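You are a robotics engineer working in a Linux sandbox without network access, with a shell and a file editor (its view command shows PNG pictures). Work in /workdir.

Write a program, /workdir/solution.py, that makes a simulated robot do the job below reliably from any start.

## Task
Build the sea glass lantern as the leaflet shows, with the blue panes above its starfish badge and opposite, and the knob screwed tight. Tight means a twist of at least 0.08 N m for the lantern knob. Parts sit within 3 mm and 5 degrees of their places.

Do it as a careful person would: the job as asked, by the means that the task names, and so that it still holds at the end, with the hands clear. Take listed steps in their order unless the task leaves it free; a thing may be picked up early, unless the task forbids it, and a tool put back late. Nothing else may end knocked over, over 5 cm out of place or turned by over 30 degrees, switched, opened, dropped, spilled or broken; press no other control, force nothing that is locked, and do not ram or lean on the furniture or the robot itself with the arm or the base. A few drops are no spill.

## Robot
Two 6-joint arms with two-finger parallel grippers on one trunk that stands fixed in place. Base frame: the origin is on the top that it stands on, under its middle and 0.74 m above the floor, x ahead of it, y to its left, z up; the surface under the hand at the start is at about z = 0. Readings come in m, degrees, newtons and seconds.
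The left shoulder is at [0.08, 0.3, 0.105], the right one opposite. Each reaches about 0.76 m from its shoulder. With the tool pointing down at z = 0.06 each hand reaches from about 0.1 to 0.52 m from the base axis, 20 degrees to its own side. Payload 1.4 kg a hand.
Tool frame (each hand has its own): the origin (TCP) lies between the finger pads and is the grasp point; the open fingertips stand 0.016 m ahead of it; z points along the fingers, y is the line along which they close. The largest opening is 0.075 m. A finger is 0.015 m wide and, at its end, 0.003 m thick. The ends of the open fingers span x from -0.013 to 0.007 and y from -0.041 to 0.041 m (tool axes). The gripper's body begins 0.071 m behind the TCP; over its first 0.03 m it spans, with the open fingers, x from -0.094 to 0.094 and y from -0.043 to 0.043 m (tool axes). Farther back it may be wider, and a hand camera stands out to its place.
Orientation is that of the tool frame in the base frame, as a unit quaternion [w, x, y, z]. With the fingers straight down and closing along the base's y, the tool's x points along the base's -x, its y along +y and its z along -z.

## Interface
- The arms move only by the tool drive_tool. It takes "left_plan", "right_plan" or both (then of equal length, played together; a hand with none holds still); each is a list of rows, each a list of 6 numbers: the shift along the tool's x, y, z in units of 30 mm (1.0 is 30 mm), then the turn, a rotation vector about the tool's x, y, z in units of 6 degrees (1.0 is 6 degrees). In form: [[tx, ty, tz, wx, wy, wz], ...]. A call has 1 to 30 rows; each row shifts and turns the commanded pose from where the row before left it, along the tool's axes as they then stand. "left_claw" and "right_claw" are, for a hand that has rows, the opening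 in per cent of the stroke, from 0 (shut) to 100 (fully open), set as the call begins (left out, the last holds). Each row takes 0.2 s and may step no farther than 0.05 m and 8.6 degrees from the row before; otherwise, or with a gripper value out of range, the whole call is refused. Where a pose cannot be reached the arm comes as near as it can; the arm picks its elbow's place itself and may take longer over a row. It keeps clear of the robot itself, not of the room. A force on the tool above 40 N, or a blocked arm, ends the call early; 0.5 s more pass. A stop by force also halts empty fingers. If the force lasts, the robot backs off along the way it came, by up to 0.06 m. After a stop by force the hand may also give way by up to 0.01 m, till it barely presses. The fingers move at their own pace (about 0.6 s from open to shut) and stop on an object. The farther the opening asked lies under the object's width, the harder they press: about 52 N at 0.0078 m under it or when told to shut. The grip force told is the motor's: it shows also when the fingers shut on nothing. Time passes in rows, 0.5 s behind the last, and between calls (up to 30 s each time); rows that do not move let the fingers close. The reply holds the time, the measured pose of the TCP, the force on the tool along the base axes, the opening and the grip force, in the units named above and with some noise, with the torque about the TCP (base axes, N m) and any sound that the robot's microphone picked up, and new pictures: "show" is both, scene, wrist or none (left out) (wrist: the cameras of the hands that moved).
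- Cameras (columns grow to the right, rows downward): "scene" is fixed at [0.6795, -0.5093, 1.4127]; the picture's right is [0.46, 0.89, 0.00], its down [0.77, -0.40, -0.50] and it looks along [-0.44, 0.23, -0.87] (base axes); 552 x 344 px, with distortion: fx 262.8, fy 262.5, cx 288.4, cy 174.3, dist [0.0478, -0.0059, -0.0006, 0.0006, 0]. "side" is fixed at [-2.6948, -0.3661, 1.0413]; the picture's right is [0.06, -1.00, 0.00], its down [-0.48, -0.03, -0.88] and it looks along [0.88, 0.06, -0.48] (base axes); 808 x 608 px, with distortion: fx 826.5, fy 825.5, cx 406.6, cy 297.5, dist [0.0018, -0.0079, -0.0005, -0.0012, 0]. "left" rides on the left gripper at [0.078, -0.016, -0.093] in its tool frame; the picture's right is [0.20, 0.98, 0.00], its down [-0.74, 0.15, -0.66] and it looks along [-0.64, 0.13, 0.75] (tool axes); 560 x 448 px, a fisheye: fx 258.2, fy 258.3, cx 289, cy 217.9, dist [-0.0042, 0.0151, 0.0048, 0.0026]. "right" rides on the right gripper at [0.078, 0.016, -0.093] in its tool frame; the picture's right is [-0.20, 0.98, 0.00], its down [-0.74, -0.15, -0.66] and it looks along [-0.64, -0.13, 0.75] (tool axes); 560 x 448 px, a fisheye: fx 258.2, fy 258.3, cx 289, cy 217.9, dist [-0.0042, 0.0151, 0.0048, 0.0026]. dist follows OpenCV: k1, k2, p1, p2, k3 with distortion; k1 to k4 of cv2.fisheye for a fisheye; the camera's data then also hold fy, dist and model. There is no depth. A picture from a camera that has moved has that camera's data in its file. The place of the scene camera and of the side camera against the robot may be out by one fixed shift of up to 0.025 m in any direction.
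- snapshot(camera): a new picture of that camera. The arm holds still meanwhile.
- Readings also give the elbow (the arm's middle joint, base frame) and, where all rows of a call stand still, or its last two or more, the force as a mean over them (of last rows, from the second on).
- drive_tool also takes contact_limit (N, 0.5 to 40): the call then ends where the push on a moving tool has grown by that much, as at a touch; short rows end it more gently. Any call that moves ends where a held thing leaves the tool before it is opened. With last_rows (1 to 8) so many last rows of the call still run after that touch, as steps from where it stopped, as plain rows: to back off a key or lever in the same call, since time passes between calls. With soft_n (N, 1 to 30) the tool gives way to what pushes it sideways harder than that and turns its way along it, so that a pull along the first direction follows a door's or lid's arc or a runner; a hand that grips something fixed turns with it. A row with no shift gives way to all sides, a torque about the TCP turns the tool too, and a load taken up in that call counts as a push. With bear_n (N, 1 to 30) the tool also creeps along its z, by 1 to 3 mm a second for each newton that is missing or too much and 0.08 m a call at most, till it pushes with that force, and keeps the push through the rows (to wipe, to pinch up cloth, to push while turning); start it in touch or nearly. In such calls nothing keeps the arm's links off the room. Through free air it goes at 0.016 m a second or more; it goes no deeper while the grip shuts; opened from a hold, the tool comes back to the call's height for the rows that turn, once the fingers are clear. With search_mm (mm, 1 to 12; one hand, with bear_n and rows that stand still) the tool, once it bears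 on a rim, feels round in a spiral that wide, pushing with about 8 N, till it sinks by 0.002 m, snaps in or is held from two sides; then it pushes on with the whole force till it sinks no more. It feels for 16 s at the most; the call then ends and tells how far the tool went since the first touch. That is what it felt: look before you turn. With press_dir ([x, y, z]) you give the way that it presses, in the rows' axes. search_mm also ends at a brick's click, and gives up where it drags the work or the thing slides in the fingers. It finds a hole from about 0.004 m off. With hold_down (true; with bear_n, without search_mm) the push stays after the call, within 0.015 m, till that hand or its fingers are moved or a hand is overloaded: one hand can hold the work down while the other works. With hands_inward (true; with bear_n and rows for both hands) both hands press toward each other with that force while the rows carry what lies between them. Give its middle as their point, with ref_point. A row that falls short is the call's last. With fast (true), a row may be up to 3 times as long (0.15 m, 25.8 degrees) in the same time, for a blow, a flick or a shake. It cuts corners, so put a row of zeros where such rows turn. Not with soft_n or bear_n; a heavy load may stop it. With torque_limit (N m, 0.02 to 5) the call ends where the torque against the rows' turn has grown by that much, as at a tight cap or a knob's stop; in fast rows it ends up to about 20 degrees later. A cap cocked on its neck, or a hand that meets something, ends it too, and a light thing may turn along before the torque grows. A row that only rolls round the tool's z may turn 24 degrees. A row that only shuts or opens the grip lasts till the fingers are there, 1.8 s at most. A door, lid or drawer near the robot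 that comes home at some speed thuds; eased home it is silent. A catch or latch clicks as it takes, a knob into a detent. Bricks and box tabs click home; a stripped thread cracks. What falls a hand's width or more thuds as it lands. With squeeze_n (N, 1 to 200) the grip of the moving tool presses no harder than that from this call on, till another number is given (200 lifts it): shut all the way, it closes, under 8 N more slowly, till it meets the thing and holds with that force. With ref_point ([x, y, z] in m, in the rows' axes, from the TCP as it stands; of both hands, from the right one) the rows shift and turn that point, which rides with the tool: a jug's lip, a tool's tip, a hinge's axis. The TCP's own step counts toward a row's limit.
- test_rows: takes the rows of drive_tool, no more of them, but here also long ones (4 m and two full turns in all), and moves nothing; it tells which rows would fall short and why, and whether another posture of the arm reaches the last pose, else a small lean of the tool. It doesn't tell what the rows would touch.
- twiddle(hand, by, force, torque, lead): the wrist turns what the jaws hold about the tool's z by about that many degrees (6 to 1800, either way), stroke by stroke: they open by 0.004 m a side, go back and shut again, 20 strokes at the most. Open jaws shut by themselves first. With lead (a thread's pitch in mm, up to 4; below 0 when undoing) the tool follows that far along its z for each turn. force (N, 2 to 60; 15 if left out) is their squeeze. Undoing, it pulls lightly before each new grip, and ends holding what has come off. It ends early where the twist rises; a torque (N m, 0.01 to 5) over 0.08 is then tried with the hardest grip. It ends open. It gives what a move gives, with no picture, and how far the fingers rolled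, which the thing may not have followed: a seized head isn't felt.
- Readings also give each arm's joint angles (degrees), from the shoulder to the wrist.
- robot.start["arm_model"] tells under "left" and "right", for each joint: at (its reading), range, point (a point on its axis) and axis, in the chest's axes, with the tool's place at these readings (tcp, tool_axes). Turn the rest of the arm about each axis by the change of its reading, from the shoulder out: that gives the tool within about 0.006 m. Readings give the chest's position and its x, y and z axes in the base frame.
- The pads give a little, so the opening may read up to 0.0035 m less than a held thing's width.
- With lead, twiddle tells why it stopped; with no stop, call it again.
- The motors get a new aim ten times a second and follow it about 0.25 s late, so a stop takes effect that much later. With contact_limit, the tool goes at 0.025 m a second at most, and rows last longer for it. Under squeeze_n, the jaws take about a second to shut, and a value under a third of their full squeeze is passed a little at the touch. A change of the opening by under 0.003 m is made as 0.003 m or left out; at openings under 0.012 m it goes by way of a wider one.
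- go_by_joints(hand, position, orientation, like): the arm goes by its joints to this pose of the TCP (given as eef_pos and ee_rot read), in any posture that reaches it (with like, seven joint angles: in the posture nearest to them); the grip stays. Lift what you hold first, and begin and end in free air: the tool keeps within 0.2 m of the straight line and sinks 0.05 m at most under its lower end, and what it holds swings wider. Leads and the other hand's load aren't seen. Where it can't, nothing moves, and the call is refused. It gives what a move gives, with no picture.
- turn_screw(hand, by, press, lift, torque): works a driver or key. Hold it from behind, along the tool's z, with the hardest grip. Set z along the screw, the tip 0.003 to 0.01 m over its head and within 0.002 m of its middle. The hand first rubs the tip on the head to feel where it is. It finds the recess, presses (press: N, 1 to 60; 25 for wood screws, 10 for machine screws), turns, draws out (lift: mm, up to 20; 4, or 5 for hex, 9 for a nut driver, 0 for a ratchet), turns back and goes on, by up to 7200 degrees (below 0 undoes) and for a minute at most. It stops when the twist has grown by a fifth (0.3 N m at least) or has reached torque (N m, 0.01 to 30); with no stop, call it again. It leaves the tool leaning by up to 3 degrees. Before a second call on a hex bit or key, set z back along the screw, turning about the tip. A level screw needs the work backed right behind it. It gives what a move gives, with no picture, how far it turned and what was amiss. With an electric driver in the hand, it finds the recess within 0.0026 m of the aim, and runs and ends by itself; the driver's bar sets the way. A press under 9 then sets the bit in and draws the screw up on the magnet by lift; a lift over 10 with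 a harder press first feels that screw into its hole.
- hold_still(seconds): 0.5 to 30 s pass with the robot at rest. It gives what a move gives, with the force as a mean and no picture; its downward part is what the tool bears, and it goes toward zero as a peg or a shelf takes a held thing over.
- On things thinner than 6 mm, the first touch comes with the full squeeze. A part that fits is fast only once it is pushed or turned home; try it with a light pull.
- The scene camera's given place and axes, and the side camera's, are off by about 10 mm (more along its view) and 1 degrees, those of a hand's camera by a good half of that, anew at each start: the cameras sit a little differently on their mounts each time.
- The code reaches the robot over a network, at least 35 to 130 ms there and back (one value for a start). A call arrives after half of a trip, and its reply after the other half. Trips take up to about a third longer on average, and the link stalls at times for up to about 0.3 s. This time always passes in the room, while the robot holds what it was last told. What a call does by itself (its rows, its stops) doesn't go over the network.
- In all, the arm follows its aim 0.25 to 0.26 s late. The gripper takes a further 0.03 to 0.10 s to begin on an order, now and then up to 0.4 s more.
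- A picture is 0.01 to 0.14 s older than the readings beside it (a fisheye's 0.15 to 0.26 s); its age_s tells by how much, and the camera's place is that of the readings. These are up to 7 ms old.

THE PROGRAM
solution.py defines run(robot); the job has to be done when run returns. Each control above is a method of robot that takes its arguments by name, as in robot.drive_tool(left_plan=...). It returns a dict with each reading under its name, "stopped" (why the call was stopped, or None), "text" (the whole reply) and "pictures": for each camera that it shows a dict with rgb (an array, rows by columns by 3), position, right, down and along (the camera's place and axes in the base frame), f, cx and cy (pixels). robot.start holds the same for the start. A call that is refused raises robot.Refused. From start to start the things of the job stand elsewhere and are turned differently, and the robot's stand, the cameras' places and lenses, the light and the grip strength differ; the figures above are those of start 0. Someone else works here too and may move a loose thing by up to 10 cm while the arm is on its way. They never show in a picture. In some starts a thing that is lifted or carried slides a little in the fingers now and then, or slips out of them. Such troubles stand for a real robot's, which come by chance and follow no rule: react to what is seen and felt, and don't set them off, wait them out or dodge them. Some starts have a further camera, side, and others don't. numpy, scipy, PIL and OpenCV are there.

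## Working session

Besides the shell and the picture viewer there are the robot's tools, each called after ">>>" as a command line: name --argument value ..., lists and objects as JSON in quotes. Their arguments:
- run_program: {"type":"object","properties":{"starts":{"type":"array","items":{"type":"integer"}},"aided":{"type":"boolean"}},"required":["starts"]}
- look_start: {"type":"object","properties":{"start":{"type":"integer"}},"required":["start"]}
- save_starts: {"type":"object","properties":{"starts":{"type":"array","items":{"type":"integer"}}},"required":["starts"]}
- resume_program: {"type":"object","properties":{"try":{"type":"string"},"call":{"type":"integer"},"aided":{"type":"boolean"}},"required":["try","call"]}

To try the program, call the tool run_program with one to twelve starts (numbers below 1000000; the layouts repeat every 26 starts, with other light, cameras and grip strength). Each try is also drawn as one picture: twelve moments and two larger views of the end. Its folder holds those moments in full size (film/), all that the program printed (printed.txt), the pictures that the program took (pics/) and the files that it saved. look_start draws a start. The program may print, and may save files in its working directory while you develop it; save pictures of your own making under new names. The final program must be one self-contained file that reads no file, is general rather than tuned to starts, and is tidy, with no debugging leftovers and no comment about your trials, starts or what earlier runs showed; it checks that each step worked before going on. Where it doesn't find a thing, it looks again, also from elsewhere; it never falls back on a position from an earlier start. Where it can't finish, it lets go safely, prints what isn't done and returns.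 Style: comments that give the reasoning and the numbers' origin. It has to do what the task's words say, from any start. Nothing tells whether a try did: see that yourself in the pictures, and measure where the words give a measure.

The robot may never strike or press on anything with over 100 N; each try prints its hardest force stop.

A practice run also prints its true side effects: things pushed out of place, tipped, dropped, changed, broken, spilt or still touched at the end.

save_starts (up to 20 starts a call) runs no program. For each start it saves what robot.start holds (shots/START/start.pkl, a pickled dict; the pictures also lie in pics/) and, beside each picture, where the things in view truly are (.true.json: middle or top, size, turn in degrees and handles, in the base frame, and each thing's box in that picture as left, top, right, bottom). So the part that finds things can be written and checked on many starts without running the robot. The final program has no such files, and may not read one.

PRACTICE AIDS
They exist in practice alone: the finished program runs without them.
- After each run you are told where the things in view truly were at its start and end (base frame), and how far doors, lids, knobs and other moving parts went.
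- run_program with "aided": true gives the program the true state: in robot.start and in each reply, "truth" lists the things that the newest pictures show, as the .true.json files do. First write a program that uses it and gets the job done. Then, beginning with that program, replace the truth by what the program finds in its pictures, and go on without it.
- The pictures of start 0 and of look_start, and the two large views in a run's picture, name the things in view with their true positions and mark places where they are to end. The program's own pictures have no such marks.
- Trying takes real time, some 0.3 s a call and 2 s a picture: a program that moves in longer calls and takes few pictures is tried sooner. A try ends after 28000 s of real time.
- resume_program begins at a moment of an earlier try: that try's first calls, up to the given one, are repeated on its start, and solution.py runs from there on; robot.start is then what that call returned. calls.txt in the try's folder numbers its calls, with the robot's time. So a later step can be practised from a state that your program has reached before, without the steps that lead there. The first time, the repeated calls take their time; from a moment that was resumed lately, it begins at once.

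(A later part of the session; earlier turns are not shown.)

```bash
cd /workdir && cat src/n_move.py
```

```text
# ----------------------------------------------------------------------------------------------
# Picking up and putting in. Nothing is forced: the soft wrist would let a pushed part turn in the
# pads, so each part is lined up by sight, and its progress downward tells whether it goes in.
# ----------------------------------------------------------------------------------------------

# Where a part is tried if it does not go in, in steps of 2.5 times its play.
PROBES = np.array([(0, 0), (0, 0), (1, 0), (-1, 0), (0, 1), (0, -1), (1, 1), (-1, -1), (1, -1), (-1, 1)])


class Mover:
    def __init__(self, world, arm):
        self.world, self.arm, self.planner = world, arm, arm.planner

    def aside(self, hand, opening):
        """The roomiest straight way for the open hand, from this pose out into free air: poses
        7.5 mm apart, the last one's joint angles, and the least room on the way."""
        planner, best, choice = self.planner, -np.inf, None
        obstacles = planner.obstacles()
        back, distances = -hand[:3, 2], 7.5 * MM * np.arange(1, 15)
        for k, way in enumerate((back, unit(back + EZ), EZ, unit(back + unit(back * (1, 1, 0))))):
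            poses = np.array([shift(*way * distance) @ hand for distance in distances])
            q, reached = planner.solve(poses)
            room = np.where(reached, planner.clearance(q, opening, obstacles), -1)
            least = np.minimum.accumulate(room)
            worth = np.minimum(least, 5 * MM) + 0.3 * np.minimum(room, 20 * MM) \
                - 0.02 * np.abs(distances - 45 * MM) - 0.2 * MM * k
            end = 3 + worth[3:].argmax()
            if worth[end] > best:
                best, choice = worth[end], (poses[:end + 1], q[end], least[end])
        return choice

    def confirm(self, thing, least):
        self.arm.look(thing)
        if thing.fit.seen > 8 and thing.fit.match < least:
            raise Trouble(f"the {thing.name} is not where it was")

    def centre(self, hand):
        """Makes up for what friction has left of a move to this pose of the hand."""
        pads = apply(self.world.tool.pose(), 6 * MM * EZ)
        miss = apply(hand, 6 * MM * EZ) - pads
        debug("grip miss", miss / MM)
        if np.linalg.norm(miss) > 8 * MM:
            raise Trouble("something is in the hand's way")
        if np.abs(miss).max() > 1.5 * MM:
            self.arm.nudge(pads, miss, rest=1)

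    def reach(self, thing, handling, hold, least=0.75):
        """Brings the open fingers round a thing, with two looks on the way."""
        arm = self.arm
        arm.travel(self.aside(thing.pose() @ hold, handling.open)[1], handling.open, rest=3, show="wrist")
        self.confirm(thing, least)
        way, _, room = self.aside(thing.pose() @ hold, handling.open)
        if room < 0:
            raise Trouble(f"no room for the fingers at the {thing.name}")
        arm.slide(way[2], rest=3, show="wrist")
        self.confirm(thing, least)
        arm.slide(thing.pose() @ hold, 6 * MM, rest=2)
        self.centre(thing.pose() @ hold)

    def clasp(self, thing, handling, squeeze):
        self.arm.shut(squeeze)
        # The pads give, so the opening reads up to 3.5 mm under the width.
        if not max(handling.width - 5 * MM, handling.width / 2) < self.arm.opening < handling.width + 3 * MM:
            raise Trouble(f"the fingers did not close on the {thing.name}")

    def pick(self, thing, handling, hold, least):
        arm, world = self.arm, self.world
        self.reach(thing, handling, hold, least)
        self.clasp(thing, handling, handling.squeeze)
        world.jostle(thing.parent)
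        thing.hand_over(world.hand)
        arm.held, arm.grasp = thing, arm.opening
        thing.loosen(in_pads(thing, (0.7, 2, 0.7), (2, 1, 2)))
        try:
            arm.slide(shift(z=handling.lift) @ world.tool.pose(), 6 * MM, rest=3, show="wrist", touching=True)
        except Trouble:     # it may still be in its rack, which must not be dragged along
            arm.held = None
            thing.hand_over(None)
            raise
        # Once free, it lies midway between the pads, and flat faces lie flush with them.
        askew = 0.3 if thing.shape.period else 50
        thing.confine(world.hand, inv(hold), in_pads(thing, (50, 0.2, 50), (askew, 50, askew)))
        arm.look()
        debug("in hand", to_twist(hold @ thing.local) / np.repeat([MM, DEG], 3), "opening", arm.opening)

    def hold(self, thing):
        """The hand in the axes of the thing that it holds."""
        return inv(self.world.hand.local @ thing.local)

    def over(self, thing, seat, offset, height):
        """The joint angles that hold the thing this far above where it is clear of its seat. The
        wrist stands as it must at the entry, so only the large joints are left to move."""
        hold = self.hold(thing)
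        q, reached = self.planner.solve((seat.pose(*offset, seat.entry) @ hold)[None], leeway=2)
        if not reached[0]:
            raise Trouble(f"the arm cannot hold the {thing.name} over its place")
        return self.planner.raised(q[0], inv(hold)[:3, 3], seat.clear - seat.entry + height)

    def arrive(self, thing, handling, seat):
        """Carries the thing to above its seat, and returns the height at which to let go. The arm
        ends a long move up to 8 mm off. A slide in the fingers calls for a new plan."""
        for _ in range(3):
            cost, let_go = rate_seat(self.planner, thing, seat, handling, self.hold(thing)[None], 2)
            if not np.isfinite(cost.min()):
                raise Trouble(f"the {thing.name} cannot be put in as it is held")
            seat.local, hold = seat.local @ turns_of(thing.shape)[cost.argmin()], self.hold(thing)
            self.arm.travel(self.over(thing, seat, (0, 0), 20 * MM), rest=3, show="wrist")
            self.arm.look(*self.world.carriers(seat.frame))
            debug_miss("arrive", thing, seat)
            if np.abs(to_twist(inv(hold) @ self.hold(thing)) / np.repeat([MM, DEG], 3)).max() < 4:
                break
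        group = [] if seat.frame is None else [seat.frame, *self.world.riders(seat.frame)]
        seen = np.array([member.fit.seen for member in group])
        if seen.sum() > 20 and seen @ [member.fit.match for member in group] < 0.55 * seen.sum():
            raise Trouble(f"the {seat.frame.name} is not where it was")
        return let_go[cost.argmin(), 0]

    def nudge_to(self, thing, seat, spot):
        """Nudges the held thing toward a spot above its seat; returns what is left."""
        foot = thing.pose()[:3, 3]
        self.arm.nudge(foot, seat.pose(*spot)[:3, 3] - foot)
        debug_miss("nudge %.0f" % (spot[2] / MM), thing, seat)
        return seat.miss(thing) - spot

    def line_up(self, thing, handling, seat, offset):
        """Brings the held thing to 2 mm over the entry; False if something is in its way."""
        self.arm.follow([self.over(thing, seat, offset, 7 * MM)], 4 * MM, rest=3, show="wrist",
                        touching=True)
        self.arm.look()
        debug_miss("hover", thing, seat)
        for height in sorted({seat.clear, seat.entry}, reverse=True):
            for count in range(4):
                miss = self.nudge_to(thing, seat, np.r_[offset, height + 2 * MM])
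                if np.abs(miss[:2]).max() < handling.play and miss[2] < 1.2 * MM:
                    break
                if count and miss[2] > 2.5 * MM:
                    return False
        return True

    def lower(self, thing, seat, offset, let_go):
        """Lowers the lined-up thing to the height at which to let go; False if it sticks."""
        for depth in (2 * MM, 6 * MM):
            if depth < seat.entry + 1 * MM:
                if self.nudge_to(thing, seat, np.r_[offset, seat.entry - depth])[2] > 3 * MM:
                    return False
        # A long way has a check half way down. At the end the thing is aimed 1 mm too deep.
        way = seat.entry - let_go
        for height in [seat.entry - 25 * MM] * int(way > 40 * MM) + [let_go - 1 * MM]:
            self.arm.slide(seat.pose(z=height) @ self.hold(thing), 4 * MM, rest=3, show="wrist",
                           touching=True)
            self.world.jostle(seat.frame)
            self.arm.look()
            debug_miss("down %.0f" % (height / MM), thing, seat)
            miss = seat.miss(thing)
            if miss[2] - height > np.clip(way / 2, 4 * MM, 10 * MM) + 1 * MM \
                    or seat.entry and (np.hypot(*miss[:2]) > 5 * MM or seat.skew(thing) > 5):
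                return False
        return True

    def draw_out(self, thing, seat):
        self.world.jostle(seat.frame)
        if seat.miss(thing)[2] < seat.clear - 8 * MM:
            self.arm.slide(seat.pose(z=seat.clear + 2 * MM) @ self.hold(thing), 5 * MM, touching=True)

    def put(self, thing, handling, seat, trials=6, goes_in=None):
        """Puts the held thing into its seat, and draws the hand back."""
        let_go = self.arrive(thing, handling, seat)
        try:
            for offset in 2.5 * handling.play * PROBES[:trials]:
                debug("TRIAL", offset / MM)
                if self.line_up(thing, handling, seat, offset) \
                        and (goes_in or self.lower)(thing, seat, offset, let_go):
                    break
                self.draw_out(thing, seat)
            else:
                raise Trouble(f"the {thing.name} does not go in")
        except Trouble:
            if self.arm.held:
                self.draw_out(thing, seat)
                self.arm.follow([self.over(thing, seat, (0, 0), 15 * MM)], 4 * MM, touching=True)
            raise
        self.arm.open(handling.open)
        if seat.entry:
            thing.put(seat.frame, seat.local, slack(thing, 0.8, 0.8))
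        else:
            thing.hand_over(seat.frame)
            thing.loosen(slack(thing, 2, 2))
        self.withdraw()
        self.world.jostle(seat.frame)
        self.arm.look(thing)
        debug_miss("left", thing, seat)

    def withdraw(self):
        self.arm.slide(self.aside(self.world.tool.pose(), self.arm.opening)[0][-1], rest=3, show="wrist")
```

```bash
cd /workdir && cat src/o_job.py
```

```text
# ----------------------------------------------------------------------------------------------
# The job, in the leaflet's order.
# ----------------------------------------------------------------------------------------------

DETOUR = 25         # what it costs to lay a part down and grip it anew
TRIES = 8           # for each step
TWIST = 0.11        # N m: the 0.08 asked for, and the noise of the torque reading


class Job:
    def __init__(self, robot):
        self.world = World(robot.start)
        self.planner = Planner(self.world, robot.start)
        self.arm = Arm(robot, self.world, self.planner)
        self.mover = Mover(self.world, self.arm)
        self.kit = None
        self.random = np.random.default_rng(0)
        self.todo = []

    # Choosing grips, and places to lay a part down.

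    def free_spots(self, thing):
        """The two roomiest level places within easy reach, between the arm's foot and the kit."""
        world, foot = self.world, self.world.chain.points[0]
        x, y = np.meshgrid(*[np.arange(-0.4, 0.4, 0.015)] * 2)
        spots = np.c_[x.ravel(), y.ravel(), 0 * x.ravel()] + foot * (1, 1, 0)
        known = ConvexHull(np.vstack([foot] + [apply(top.pose(), top.shape.corners)
                                               for top, _, _ in world.floors])[:, :2]).equations
        spots = spots[(spots[:, :2] @ known[:, :2].T + known[:, 2]).max(1) < -20 * MM]
        spots[:, 2] = world.floor(spots)
        radius = thing.shape.radius
        steps = np.ptp([world.floor(spots + (radius + 10 * MM) * rot(EZ * a * DEG)[:, 0])
                        for a in range(0, 360, 30)] + [spots[:, 2]], axis=0)
        spots = spots[(steps == 0) & (spots[:, 2] <= BOARD * MM)]
        room = np.min([shape.distance(apply(inv(T), spots + (0, 0, 0.06)))
                       for shape, T in self.planner.fixed], 0) - 0.04
        for other in set(world.things) - {thing}:
            points = apply(other.pose(), other.shape.cloud)
            points = thin(points[points[:, 2] > (BOARD + 4) * MM, :2], 10 * MM)
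            room = np.minimum(room, np.linalg.norm(spots[:, None, :2] - points, axis=2).min(1))
        reach = np.linalg.norm((spots - foot)[:, :2], axis=1)
        worth = np.minimum(room - radius, 0.07) - 0.4 * np.abs(reach - 0.29)
        worth[room < radius + 15 * MM] = -np.inf
        chosen = []
        while len(chosen) < 2 and np.isfinite(worth).any():
            chosen.append(spots[worth.argmax()])
            worth[np.linalg.norm(spots - chosen[-1], axis=1) < 0.08] = -np.inf
        return chosen

    def rests(self, thing, handling):
        """Where a part can be laid down: in its empty racks, or on free spots."""
        rests = []
        if handling in (POST, PANE):
            name, seats, depth = ("post", POST_SEATS, 16) if handling is POST else ("pane", PANE_SEATS, 14)
            rests = [Seat(self.kit.racks[name], local, depth) for local in seats]
            others = [other for other in self.world.things if other is not thing and other.shape.loose]
            rests = [rest for rest in rests
                     if all(np.linalg.norm(rest.miss(other)) > 25 * MM for other in others)]
        if handling is not PANE:
            shape = thing.shape
            poses = [shape.resting(yaw, tilt) for tilt in shape.tilts[handling is POST:2]
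                     for yaw in range(0, 360 if tilt else max(shape.period, 1), 30)]
            rests += [Seat(None, shift(*spot) @ T) for spot in self.free_spots(thing) for T in poses]
        return rests

    def choose(self, thing, handling, seat, whim):
        """The grip to take, and where to go with it: to the seat, or to a rest from which there
        is a grip for the seat. `whim` mixes the costs up, so that a failure is not repeated."""
        planner, grips = self.planner, handling.grips
        if not thing.shape.period:      # a round part's y axis is taken level
            thing.turn(spin(heading(thing.pose()[2, :2])))
        start = rate_grips(planner, thing, thing.pose(), handling, grips, handling.lift)[0]
        end = np.where(handling.final, rate_seat(planner, thing, seat, handling, grips)[0].min(0), np.inf)
        costs = handling.costs + whim * self.random.random(len(grips))
        stops, goals, turns = [start.min(0), end], [None, seat], turns_of(thing.shape)
        for _ in range(40):
            stops[0] = start.min(0)
            if len(goals) == 2 and (stops[0] + end + costs).min() > DETOUR:
                goals += self.rests(thing, handling)
                stops += [rate_seat(planner, thing, rest, handling, grips)[0].min(0) for rest in goals[2:]]
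            legs = np.array(stops)[:, None] + stops + costs
            length, after = dijkstra(legs.min(2) + DETOUR, indices=1, return_predecessors=True)
            if not np.isfinite(length[0]):
                break
            k = legs[0, after[0]].argmin()
            turn = start[:, k].argmin()
            if self.mover.aside(thing.pose() @ turns[turn] @ grips[k], handling.open)[2] > 1 * MM:
                debug("choose", thing.name, "cost %.1f" % (length[0] - DETOUR), "tilt %.0f" % (angle_between(grips[k][:3, 2], -EZ) * np.sign(grips[k][0, 2])), "height %.0f" % (grips[k][2, 3] / MM), "goal", after[0], goals[after[0]].pose()[:3, 2:].T.ravel().round(2))
                thing.turn(turns[turn])
                return grips[k], goals[after[0]]
            start[turn, k] = np.inf
        raise Trouble(f"the hand finds no way to take the {thing.name} to its place")

    def park(self, thing, handling):
        """Lays the held part down where that is easiest."""
        hold = self.mover.hold(thing)[None]
        rests = self.rests(thing, handling)
        costs = [rate_seat(self.planner, thing, rest, handling, hold, 1)[0].min() for rest in rests]
        for k in np.argsort(costs)[:3]:
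            with suppress(Trouble):
                self.mover.put(thing, handling, rests[k])
            if not self.arm.held:
                return
        raise Trouble(f"no place to lay the {thing.name} down")

    # Fitting one part.

    def seated(self, thing, seat):
        """Whether the last picture shows the part in its seat. It cannot truly lie too deep, but
        a rounded rim makes it seem so."""
        miss = seat.miss(thing, thing.shape.middle)
        miss[2] *= 1 if miss[2] > 0 else 0.3
        return thing in self.world.things and not self.arm.held \
            and thing.fit.seen > 8 and thing.fit.match > 0.7 \
            and np.linalg.norm(miss) < 2.8 * MM and seat.skew(thing) < 5

    def release(self, handling):
        self.arm.open(max(handling.open, self.arm.opening))
        with suppress(Trouble):
            self.mover.withdraw()

    def recover(self, thing, handling, seat, regrip):
        """Looks for where things are now. A part that is still held gets one more try as it is."""
        arm, kit = self.arm, self.kit
        if not arm.held:
            self.release(handling)
        kit.refind(kit.base)
        if arm.held and regrip:
            self.park(thing, handling)
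        if not arm.held:
            if thing.parent in kit.racks.values():
                kit.refind(thing.parent)
            kit.refind(thing, [seat.pose()])

    def bring(self, thing, handling, seat, whim):
        """Takes a part to its seat, laying it down on the way as often as its grips need."""
        for _ in range(4):
            goal = seat
            if not self.arm.held:
                hold, goal = self.choose(thing, handling, seat, whim)
                self.mover.pick(thing, handling, hold, 0.6 if whim else 0.75)
            self.mover.put(thing, handling, goal, 6 + whim,
                           self.catches if goal.frame is self.kit.roof else None)
            if goal is seat:
                break
            self.kit.refind(thing)
        if not self.seated(thing, seat):
            self.kit.inspect(thing)
        if not self.seated(thing, seat):
            raise Trouble("it does not sit in its place")

    def fit(self, thing, handling, seat):
        debug("=====", thing.name)
        for count in range(TRIES):
            try:
                if count:
                    self.recover(thing, handling, seat, count % 2 == 0)
                elif thing.shape.radius < SMALL:
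                    self.kit.refind(thing)      # how a small part lies shows only from near by
                if not self.seated(thing, seat):
                    self.bring(thing, handling, seat, 2 * count)
                thing.hand_over(seat.frame)
                return
            except Trouble as trouble:
                debug("TROUBLE", trouble)
                reason = trouble
        raise Trouble(f"{thing.name}: {reason}")

    # The knob.

    def knob_height(self):
        """Looks, and tells how far the knob is over the roof's cap."""
        knob, roof = self.kit.knob, self.kit.roof
        roof.loosen(slack(roof, (1, 1, 0.3), (0.3, 0.3, 1)))        # its play in the frame
        self.world.jostle(roof)
        self.arm.look(roof)
        return (inv(roof.pose()) @ knob.pose())[2, 3] - CAP * MM

    def catches(self, knob, seat, offset, _):
        """Sets the knob on the stud. If the thread has caught, a light pull lifts the roof too."""
        mover, roof = self.mover, self.kit.roof
        mover.nudge_to(knob, seat, np.r_[offset, -0.5 * MM])
        debug("landed", self.knob_height() / MM)
        resting, before = roof.local, seat.pose(z=-0.5 * MM)
        mover.nudge_to(knob, seat, np.r_[offset, 6 * MM])
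        roof.loosen(slack(roof, (0.5, 0.5, 3), 1.5))
        height = self.knob_height()
        debug("pulled", height / MM, "roof", (roof.local[2, 3] - resting[2, 3]) / MM)
        roof.put(self.kit.base, resting, slack(roof, 0.5, 0.3))
        if height > 10 * MM:
            return False
        self.arm.nudge(knob.pose()[:3, 3], (before - knob.pose())[:3, 3])
        return True

    def sweep(self):
        """The grip and the headings for a stroke round the knob, of up to 105 degrees. The less the
        hand leans, the less the soft wrist has to bear."""
        knob, planner = self.kit.knob, self.planner
        headings, strokes = np.arange(180, -180, -5), []
        for tilt in (30, 35, 40, 45):
            hands = np.array([shift(*knob.pose()[:3, 3]) @ spin(a) @ grip(tilt, 9) for a in headings])
            q, reached = planner.solve(hands, leeway=-1)
            reached &= planner.clearance(q, 45 * MM, planner.obstacles([knob])) > 2 * MM
            for first, last in np.flatnonzero(np.diff(np.r_[0, reached, 0])).reshape(-1, 2):
                count = min(last - first, 22)
                strokes.append((count - 0.4 * tilt, tilt, headings[(first + last - count) // 2:][:count]))
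        _, tilt, headings = max(strokes, key=lambda stroke: stroke[0], default=(0, 0, []))
        if len(headings) < 7:
            raise Trouble("the arm has no room to turn the knob")
        debug("sweep", headings[0], headings[-1], tilt)
        return grip(tilt, 9), headings

    def screw(self):
        """The hand cannot stand upright over the lantern, so it swings round the knob, leaning,
        stroke by stroke. The thread has 6 turns of 1 mm. Once the knob is tight the pads slip on
        it, at 0.007 N m for each newton of squeeze, which spares the thread. They would soon walk
        off it, so the twist is read every 35 degrees."""
        arm, mover, base, knob = self.arm, self.mover, self.kit.base, self.kit.knob
        hold, headings = self.sweep()
        legs = np.array_split(np.arange(1, len(headings)), (len(headings) + 5) // 7)

        def hands():
            """Swinging round the base's axis draws the loose roof toward the middle."""
            axis = apply(base.pose(), (inv(base.pose()) @ knob.pose())[2, 3] * EZ)
            return np.array([shift(*axis) @ spin(a) @ hold for a in headings])

        middle = len(headings) // 2
        knob.turn(spin(headings[middle] - heading(knob.pose()[:3, 0])))
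        mover.reach(knob, KNOB, hold)
        arm.follow(self.planner.solve(hands())[0][middle::-1], rest=2, touching=True)
        # The reading holds the joints' friction too, some 0.07 N m, which free strokes show.
        free, tight, turned, height = [[0.07] for _ in legs], 0, 0, self.knob_height()
        while tight < 2:
            if turned > 10 * 360:
                raise Trouble("the knob does not come tight")
            mover.centre(hands()[0])
            mover.clasp(knob, KNOB, 30 if turned < 7.5 * 360 else 45)
            route = self.planner.solve(hands())[0]
            for leg, readings in zip(legs, free):
                # A push of 1.5 N keeps the roof down.
                arm.follow([q + arm.strain(q, -1.5 * EZ) for q in route[leg]], rest=2, touching=True)
                turned += 5 * len(leg)
                torque = arm.reply["right_torque"][2]
                debug("leg", leg[0], "torque", torque, "over %.2f" % (torque - np.median(readings)))
                if height < 3.5 * MM and torque - np.median(readings) > TWIST:
                    tight += 1
                    break
                tight = 0
                readings.append(torque)
            arm.follow(route[leg[-1] - 1::-1], rest=2, touching=True, wait=2, right_claw=arm.claw(42 * MM))
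            arm.anchor()
            knob.loosen(slack(knob, 0.5, 0.5))
            height = self.knob_height()
            debug("stroke", turned, "torque", torque, "height %.1f" % (height / MM), "match %.2f" % knob.fit.match, "roof", self.kit.roof.local[:2, 3] / MM)
        arm.follow(route[1:middle], touching=True)

    def tighten(self):
        for count in range(3):
            try:
                if count:
                    self.release(KNOB)
                    self.kit.refind(self.kit.base)
                self.screw()
                return self.release(KNOB)
            except Trouble as trouble:
                debug("TROUBLE", trouble)
                reason = trouble
        self.release(KNOB)
        raise reason

    # The whole.

    def steps(self):
        """Each part with its handling and its seat. Far ones go in before near ones, which would
        be in the arm's way. The heights are those measured on the built lantern."""
        kit, base, foot = self.kit, self.kit.base, self.world.chain.points[0]

        def outward(items):
            return sorted(items, key=lambda item: np.linalg.norm((item.pose()[:3, 3] - foot)[:2]))

        steps = [(kit.holder, HOLDER, Seat(base, shift(z=DECK * MM), entry=6)),
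                 (kit.candle, CANDLE, Seat(kit.holder, shift(z=3 * MM), entry=19))]
        sockets = [Seat(base, shift(x * PITCH * MM, y * PITCH * MM, 14.6 * MM), entry=17.4)
                   for x, y in CORNERS]
        steps += [(post, POST, seat) for post, seat in zip(outward(kit.posts), outward(sockets))][::-1]
        # A pane has to pass between the posts' pins before it meets their grooves.
        for colour, turns in (("blue", (0, 180)), ("green", (90, 270))):
            slots = [Seat(base, spin(turn) @ shift(0, -PITCH * MM, DECK * MM), entry=95, clear=105, drop=50)
                     for turn in turns]
            panes = [pane for pane in kit.panes if colour in pane.name]
            steps += [(pane, PANE, seat) for pane, seat in zip(outward(panes), outward(slots)[::-1])]
        return steps + [(kit.frame, FRAME, Seat(base, shift(z=127 * MM), entry=10)),
                        (kit.roof, ROOF, Seat(base, shift(z=129 * MM), entry=8)),
                        (kit.knob, KNOB, Seat(kit.roof, shift(z=(CAP + 7.5) * MM), entry=2.5))]

    def build(self):
        if not self.kit:
            self.kit = Kit(self.world, self.arm)
            self.todo = self.steps()
        while self.todo:
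            self.fit(*self.todo[0])
            self.todo.pop(0)
            debug_save(self, str(13 - len(self.todo)))
        self.tighten()

    def leave(self):
        """Lays down what is still held, and takes the hand well clear of the lantern."""
        arm, thing = self.arm, self.arm.held
        if thing:
            handling = self.todo[0][1]
            with suppress(Trouble):
                self.park(thing, handling)
            if arm.held:        # then straight down, till it bears on something
                height = apply(thing.pose(), thing.shape.corners)[:, 2].min()
                with suppress(Trouble):
                    arm.slide(shift(z=-height) @ self.world.tool.pose(), 5 * MM, contact_limit=8)
                thing.hand_over(None)
                self.release(handling)
        if self.kit:
            self.kit.survey(SURVEY[:1])


def run(robot):
    job = Job(robot)
    try:
        job.build()
        debug("DONE")
    except Trouble as trouble:
        debug("GAVE UP", trouble)
        counts = Counter(thing.name for thing, _, _ in job.todo)
        left = [f"fit {count} x {name}" for name, count in counts.items()] if job.kit else ["fit the parts"]
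        print(f"Stopped: {trouble}. Not done:", ", ".join(left + ["tighten the knob"]))
    with suppress(Trouble):
        job.leave()
```

```bash
cd /workdir && cat src/i_world.py src/l_kit.py
```

```text
# ----------------------------------------------------------------------------------------------
# The world as the right hand's camera shows it. The fixed cameras are too far off to help: a
# pixel of theirs is 3 to 5 mm, and the fits have 0.2 mm of play.
# ----------------------------------------------------------------------------------------------

def camera_pose(data):
    axes = np.transpose([data["right"], data["down"], data["along"]])
    return pose(data["position"], Rotation.from_matrix(axes).as_matrix())


def slack(thing, shift_mm, turn_deg):
    """The covariance of a shift, and of a turn about the thing's middle."""
    A = adjoint(shift(*thing.shape.middle))
    return A @ spread(shift_mm, turn_deg) @ A.T


def sliding(thing, shift_mm, turn_deg):
    """The same for a thing that stays flat on the table."""
    return slack(thing, np.array([shift_mm, shift_mm, 0]), np.array([0, 0, turn_deg]))


def in_pads(thing, shift_mm, turn_deg):
    """The covariance of a held thing's shift and turn, given in the hand's axes at the pads."""
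    A = adjoint(inv(thing.local) @ shift(z=6 * MM))
    return A @ spread(shift_mm, turn_deg) @ A.T


class Shot:
    """A picture, with the joint angles and the hand's shape that go with it."""

    def __init__(self, picture, q, hand):
        self.picture, self.q, self.hand = picture, q, hand


class World:
    def __init__(self, start):
        self.belief = Belief()
        self.chain = Chain(start, "right")
        self.tool = Tool(self.belief, self.chain, self.chain.read(start))
        data = start["pictures"]["right"]
        mount = inv(reading_pose(start, "right")) @ camera_pose(data)
        self.camera = Thing(self.belief, "camera", None, self.tool, mount,
                            spread(np.array([3.5, 5, 5]), 0.45))
        self.hand = Thing(self.belief, "hand", None, self.tool, cov=spread(0.1, 0.3))
        self.things = []
        self.floors = []                # (thing, half sizes, height) of tops that things stand on
        self.white = (1.03, 1.0, 0.92)  # warm room light, till the base's top tells better
        self.note(start)
        # The fingers show in every picture, and tell how the camera sits on its mount.
        self.track(self.hand, self.shot(start))

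    def note(self, reply):
        self.tool.stand_at(self.chain.read(reply))
        self.hand.shape = hand_shape(round(reply["right_grip_width"] / MM, 1))

    def shot(self, reply):
        return Shot(Picture(reply["pictures"]["right"]), self.tool.q, self.hand.shape)

    def add(self, name, shape, *where):
        self.things.append(Thing(self.belief, name, shape, *where))
        return self.things[-1]

    def riders(self, thing):
        return [other for other in self.things
                if other.parent is thing or (other.parent and other.parent.parent is thing)]

    def carriers(self, thing):
        """The base or the board on which a thing rides, in a list that may be empty."""
        while thing is not None and thing.shape.loose:
            thing = thing.parent
        return [] if thing is None else [thing]

    def jostle(self, thing):
        """The base and the boards slide under a push of a few newtons on what they carry."""
        for carrier in self.carriers(thing):
            carrier.loosen(sliding(carrier, 0.8, 0.6))

    def lose(self, thing):
        """Takes a thing off the map till it is found again."""
        thing.hand_over(None)
        if thing in self.things:
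            self.things.remove(thing)

    # Following things that are known.

    def standing(self, back, shot, but):
        """The shapes that may hide the things in `but`, with their poses in the camera's axes."""
        hand = inv(self.camera.local) @ self.hand.local
        return [(shot.hand, hand)] * (self.hand not in but) + [
            (thing.shape, hand @ thing.local if thing.parent is self.hand else back @ thing.pose())
            for thing in self.things if thing not in but]

    def track(self, thing, shot, budged=None):
        """Learns from the thing's edges in a picture. It is also tried that the thing has budged,
        by about this covariance or far more; that is believed only if it fits clearly better."""
        T, H = self.belief.relation(self.camera, thing)
        cov = H @ self.belief.cov @ H.T
        others = self.standing(inv(self.camera.pose()), shot, [thing])
        fit, leeway = Fit(shot.picture, thing.shape, T, cov, others), 0
        if fit.seen < 8 or not thing.shape.loose and fit.lever() < 2:
            budged = None       # too little shows to tell
        for scale in () if budged is None else (1, 6):
            wide = Fit(shot.picture, thing.shape, T, cov + scale * budged, others)
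            debug_wide(thing, fit, wide, scale)
            if wide.match > max(0.7, fit.match) and wide.score > 1.05 * fit.score + 4:
                fit, leeway = wide, scale * budged
            if fit.match > 0.75:
                break
        thing.loosen(leeway)
        if fit.seen > 8 and fit.match > 0.55:
            fit.teach(self.belief, H)
        thing.fit = fit

    def observe(self, shot, doubted=()):
        """Follows all things, the best known first, as they pin down the camera for the rest.
        A held thing can only slide along the pads, and turn between them."""
        def doubt(thing):
            H = self.belief.relation(self.camera, thing)[1]
            return thing in last, np.trace((H @ self.belief.cov @ H.T)[3:, 3:]) * thing.shape.rough

        last = [member for thing in doubted for member in (thing, *self.riders(thing))]
        for thing in sorted(self.things, key=doubt):
            budged = None
            if thing.parent is self.hand:
                budged = in_pads(thing, (3, 0.1, 3), (0.2, 5, 0.2))
            elif thing in doubted:
                budged = slack(thing, 4, 5) if thing.shape.loose else sliding(thing, 4, 3)
            self.track(thing, shot, budged)

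    def replay(self, things, shots):
        """Follows these things through earlier pictures."""
        now = self.tool.q
        for shot in shots:
            self.tool.stand_at(shot.q)
            for thing in things:
                self.track(thing, shot)
        self.tool.stand_at(now)

    # Finding things.

    def floor(self, points):
        """The height of the table, board or base under each point."""
        height = np.zeros(len(points))
        for thing, half, top in self.floors:
            inside = (np.abs(apply(inv(thing.pose()), points)[:, :2]) < half).all(1)
            height[inside] = top
        return height

    def view(self, shot, sought, lowest=BOARD):
        """Known things are masked out, but for the tops up to a height (mm)."""
        flat = [thing for thing, _, top in self.floors if top <= lowest * MM]
        tool = self.tool.pose_at(shot.q)
        covers = [(thing.shape, tool @ thing.local if thing.parent is self.hand else thing.pose())
                  for thing in self.things if thing not in sought + flat]
        return View(shot.picture, tool @ self.camera.local, self.white, covers + [(shot.hand, tool)])

    def leaning(self, shape, T, sought):
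        """Whether a thing at this pose lies across a step or against another thing."""
        corners = apply(T, shape.corners)
        around = np.vstack([corners + 3 * MM * np.array([x, y, 0]) for x, y in CORNERS])
        if not shape.loose:
            return False
        return np.ptp(self.floor(around)) > 0 or any(
            thing.shape.distance(apply(inv(thing.pose()), corners + (0, 0, 2 * MM))).min() < 0
            for thing in self.things if thing not in sought and thing.shape.loose)

    def doubt(self, shape, T, sought, shift_mm):
        """The covariance of a pose that a search has given."""
        A = adjoint(inv(T) @ shift(*apply(T, shape.middle)))
        turn = np.clip(0.25 / shape.radius, 2, 10)
        tilt = turn if self.leaning(shape, T, sought) else 2
        return A @ spread(shift_mm, np.array([tilt, tilt, turn])) @ A.T

    def seek(self, shape, shots, sought=(), near=None, guesses=(), least=0.55):
        """The pose at which the pictures show the shape, anywhere within the arm's reach or near
        a point, and the pictures in the order of how well they show it; None if they don't.
        `sought` are the known things that the shape stands for."""
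        sought, step = list(sought), grid_step(shape)
        if near is None:
            x, y = np.meshgrid(np.arange(-0.1, 0.72, step), np.arange(-0.5, 0.6, step))
        else:
            x, y = np.meshgrid(*[np.arange(-0.13, 0.13, step)] * 2)
        grid = np.stack([x, y, 0 * x], 2) + (self.chain.points[0] if near is None else near)
        grid[..., 2] = shape.loose * self.floor(grid.reshape(-1, 3)).reshape(x.shape)

        def aslant(poses):
            return [min(20, 0.7 / shape.radius) if self.leaning(shape, T, sought) else 1.5
                    for T in poses]

        # A part that was known may have fallen on the base, which looks much like some parts.
        searches = [(BOARD, least), (DECK, 0.75)][:2 if sought and shape.loose else 1]
        best, found = 1.0, None
        for lowest, needed in searches:
            views = [self.view(shot, sought, lowest) for shot in shots]
            for seed, score in search(views, shape, grid, aslant, guesses):
                cov = self.doubt(shape, seed, sought, 3 + shape.radius / (40 * MM))
                fits = [Fit(shot.picture, shape, view.back @ seed, cov,
                            self.standing(view.back, shot, sought))
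                        for shot, view in zip(shots, views)]
                seen = np.array([fit.seen / np.linalg.norm(fit.pose[:3, 3]) for fit in fits])
                shown = seen * [fit.match for fit in fits]
                match = shown.sum() / (seen.sum() + 1e-9)
                # Some 40 per cent of the edge points find a step by chance.
                worth = score * match * sum(max(fit.score - 0.6 * fit.seen, 0) for fit in fits) ** 0.5
                debug("  seed", seed[:3, 3].round(3), "tilt %.0f colour %.2f match %.2f worth %.2f" % (angle_between(seed[:3, 2], EZ), score, match, worth))
                if match > needed and worth > best:
                    best, found = worth, (seed, [shots[k] for k in np.argsort(-shown)])
        return found

    def settle(self, thing):
        """A thing that lies wholly on one top, nearly as it would rest there, does rest there."""
        T, shape = thing.pose(), thing.shape
        tilt = angle_between(T[:3, 2], EZ)
        rest = min(shape.tilts, key=lambda rest: abs(rest - tilt))
        if abs(tilt - rest) > 12 or self.leaning(shape, T, [thing]):
            return
        middle = apply(T, shape.middle)
        turn = spin(rest - tilt, unit(np.cross(EZ, T[:3, 2])))
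        level = shift(*middle) @ turn @ shift(*-middle) @ T
        level[2, 3] -= apply(level, shape.corners)[:, 2].min()
        level[2, 3] += self.floor(middle[None])[0] if shape.loose else 0
        if abs(level[2, 3] - T[2, 3]) < 8 * MM + 0.2 * shape.radius:
            A = adjoint(inv(level) @ shift(*apply(level, shape.middle)))
            if rest % 180:      # on its side it may still roll, and its shape is known less well
                cov = A @ spread(np.array([500, 500, 0.6]), np.array([2, 2, 200])) @ A.T \
                    + spread(0, np.array([0, 0, 200 * (shape.period == 0)]))
            else:
                cov = A @ spread(np.array([500, 500, 0.2]), np.array([0.1, 0.1, 200])) @ A.T
            thing.confine(None, level, cov)

    def place(self, thing, found, riders=()):
        """Puts a thing where it was found, and refines that with the pictures that show it."""
        T, shots = found
        if thing not in self.things:
            self.things.append(thing)
        thing.put(None, T, self.doubt(thing.shape, T, [thing], 4 + thing.shape.radius / (8 * MM)))
        self.replay([thing, *riders], shots[:1])
        if not thing.shape.loose:
            self.settle(thing)
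        self.replay([thing, *riders], shots[1:])

    def samples(self, thing, points, normal, shots):
        """The pixels at points of one of the thing's faces, in the pictures that show that face,
        and how well they agree with each colour."""
        rgb, colours = [], []
        for shot in shots:
            view = self.view(shot, [thing])
            T = view.back @ thing.pose()
            X = apply(T, points)
            seen = -unit(X) @ T[:3, :3] @ normal > 0.2
            for shape, place in self.standing(view.back, shot, [thing]):
                seen &= ~shape.hides(inv(place)[:3, 3], apply(inv(place), X), 2 * MM)
            pixels = shot.picture.project(X[seen])
            pixels = pixels[shot.picture.at(shot.picture.valid, pixels) > 0]
            rgb.append(shot.picture.at(shot.picture.rgb, pixels))
            colours.append(shot.picture.at(view.colours, pixels))
        return np.vstack(rgb), dict(zip(COLOURS, np.vstack(colours).T))


# ----------------------------------------------------------------------------------------------
# Finding the kit.
# ----------------------------------------------------------------------------------------------

# Stances (azimuth, reach, height, tilt, roll) from which the camera sees all that the arm can
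# reach. They lie high over the tallest part, so they are safe before anything has been seen.
SURVEY = [(-15, 0.22, 0.18, 12, 0), (25, 0.24, 0.18, 12, 0), (65, 0.22, 0.18, 12, 0),
          (45, 0.33, 0.21, 28, 20), (15, 0.33, 0.21, 28, 0), (-10, 0.38, 0.21, 28, -20)]
SECOND_SURVEY = [(-45, 0.28, 0.2, 22, 0), (0, 0.3, 0.2, 22, 25), (35, 0.17, 0.17, 5, 0),
                 (85, 0.2, 0.18, 12, 0), (65, 0.33, 0.21, 28, 0), (-25, 0.42, 0.22, 35, 0)]


class Kit:
    """The things on the bench. The base's axes are turned so that its badge faces along -y."""

    def __init__(self, world, arm):
        self.world, self.arm = world, arm
        self.surveys, self.racks = [SURVEY, SECOND_SURVEY], {}
        # Up first, then round.
        rise = arm.planner.stance(arm.tool.q[0], 0.26, 0.185, 15, 0)
        arm.follow(arm.planner.solve(rise[None])[0], rest=0, right_claw=arm.claw(8 * MM))
        self.shots = self.survey(self.surveys.pop(0))
        self.base = self.insist("base", self.find_base)
        self.insist("starfish badge", self.find_badge)
        self.find("leaflet", leaflet_shape(), needed=False)
        # Large things first: once known, they are masked out in the search for the others.
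        self.roof = self.find("roof", roof_shape())
        self.frame = self.find("top frame", frame_shape())
        self.panes = self.find_board("pane", PANE_RACKS, pane_shape("glass"), PANE_SEATS)
        self.posts = self.find_board("post", POST_RACKS, post_shape(), POST_SEATS)
        self.holder = self.find("candle holder", holder_shape())
        self.candle = self.find("candle", candle_shape())
        self.knob = self.find("knob", knob_shape())
        for thing in (self.roof, self.frame, self.holder, self.candle, self.knob):
            world.settle(thing)
        self.sort_panes()

    def visit(self, postures, *doubted):
        """Pictures from each of these postures that the arm finds a way to."""
        shots = []
        for q in postures:
            with suppress(Trouble):
                self.arm.travel(q, rest=3, show="wrist")
                shots.append(self.arm.look(*doubted))
        return shots

    def survey(self, stances):
        arm, planner = self.arm, self.arm.planner
        q = planner.solve(np.array([planner.stance(*stance) for stance in stances]))[0]
        return self.visit(q[planner.clearance(q, arm.opening, planner.obstacles(), arm.load) > 20 * MM])

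    def inspect(self, thing):
        return self.visit(self.arm.planner.vantages(thing, self.arm.opening, self.arm.load), thing)

    def insist(self, name, attempt, needed=True):
        """What the attempt finds in the pictures so far, or else in more from elsewhere."""
        while True:
            found = attempt()
            if found or (not self.surveys and not needed):
                return found
            if not self.surveys:
                raise Trouble(f"the {name} is not to be seen")
            self.shots += self.survey(self.surveys.pop(0))

    def find_base(self):
        # Till the base has shown how the arm errs, the pictures are too far apart to be joined.
        world, shape = self.world, base_shape()
        for shot in self.shots[1:] + self.shots[:1]:
            found = world.seek(shape, [shot], least=0.8)
            if found:
                base = world.add("base", shape)
                order = sorted(self.shots, key=lambda other: np.abs(other.q - shot.q).sum())
                world.place(base, (found[0], order))
                world.floors.append((base, (68 * MM, 68 * MM), DECK * MM))
                spots = MM * np.array([(x, y, DECK) for x in (-55, -35, 0, 35, 55) for y in (-36, 36)])
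                white = np.median(world.samples(base, spots, EZ, self.shots)[0], 0)
                world.white = white / white[1]
                return base
        return None

    def find_badge(self):
        """The badge is a blue plate, 40 mm wide, round the starfish in the middle of one side."""
        spots = MM * np.array([(x, -68, z) for x in (-15, -11, 11, 15) for z in (19, 23, 27)])
        for turn in (spin(90 * k) for k in range(4)):
            blue = self.world.samples(self.base, apply(turn, spots), -turn[:3, 1], self.shots)[1]["blue"]
            if blue.sum() > 0.4 * (len(blue) + 5):
                self.base.turn(turn)
                return True
        return False

    def find(self, name, shape, needed=True):
        found = self.insist(name, lambda: self.world.seek(shape, self.shots), needed)
        if found:
            thing = self.world.add(name, shape)
            self.world.place(thing, found)
            return thing
        return None

    def find_board(self, name, racks, shape, seats):
        """A board is sought together with the four parts that stand in its racks."""
        world = self.world
        found = self.insist(name + " board",
                            lambda: world.seek(board_shape(racks, shape, seats), self.shots))
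        board = world.add(name + " board", board_shape(racks))
        parts = [world.add(name, shape, board, seat, spread(np.array([1.5, 0.7, 0.3]), 1))
                 for seat in seats]
        world.place(board, found, parts)
        world.floors.append((board, (130 * MM, 120 * MM), BOARD * MM))
        self.racks[name] = board
        return parts

    def sort_panes(self):
        spots = MM * np.array([(x, 0, z) for x in range(-32, 33, 8) for z in range(30, 88, 8)])
        blueness = []
        for pane in self.panes:
            faces = [self.world.samples(pane, spots, side * EY, self.shots)[1] for side in (-1, 1)]
            blue, green = (sum(face[colour].sum() for face in faces) for colour in ("blue", "green"))
            blueness.append((blue + 1) / (blue + green + 2))
        debug("blueness", np.round(blueness, 2))
        for rank, k in enumerate(np.argsort(blueness)):
            colour = "green" if rank < 2 else "blue"
            self.panes[k].name, self.panes[k].shape = colour + " pane", pane_shape(colour)

    def refind(self, thing, guesses=()):
        """Looks closely at where a thing was, and then all round, for where it is now. What rides
        on it is sought with it."""
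        world = self.world
        riders, before = world.riders(thing), thing.pose()
        shape = thing.shape
        if riders:
            shape = Shape(period=360)
            for member in (thing, *riders):
                shape.include(member.shape, inv(before) @ member.pose())
            shape.finish()
        least = 0.5 if riders else 0.7 if thing is self.base else 0.55     # joints hide edges
        for stances in (SURVEY, SECOND_SURVEY, None):
            shots = self.inspect(thing)
            if shots and not thing.shape.loose and thing.fit.match > 0.75:
                return
            found = shots and world.seek(shape, shots, [thing, *riders],
                                         apply(thing.pose(), shape.middle),
                                         [thing.pose(), *guesses], least)
            if found:
                break
            if stances is None:
                raise Trouble(f"the {thing.name} is not to be seen")
            shots = self.survey(stances)
            found = shots and world.seek(shape, shots, [thing, *riders], least=least)
            if found:
                thing.put(None, found[0], slack(thing, 4, 5))
        T, shots = found
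        # Of the turns at which it looks the same, the one nearest to how it stood.
        T = max(T @ turns_of(thing.shape), key=lambda turned: turned[:3, 0] @ before[:3, 0])
        moved = np.linalg.norm(apply(T, shape.middle) - apply(before, shape.middle))
        debug("refind", thing.name, "moved %.1f" % (moved / MM), "tilt %.0f" % angle_between(T[:3, 2], EZ))
        if shape.loose and not riders or moved > 8 * MM:
            world.place(thing, (T, shots), riders)
            world.settle(thing)
```

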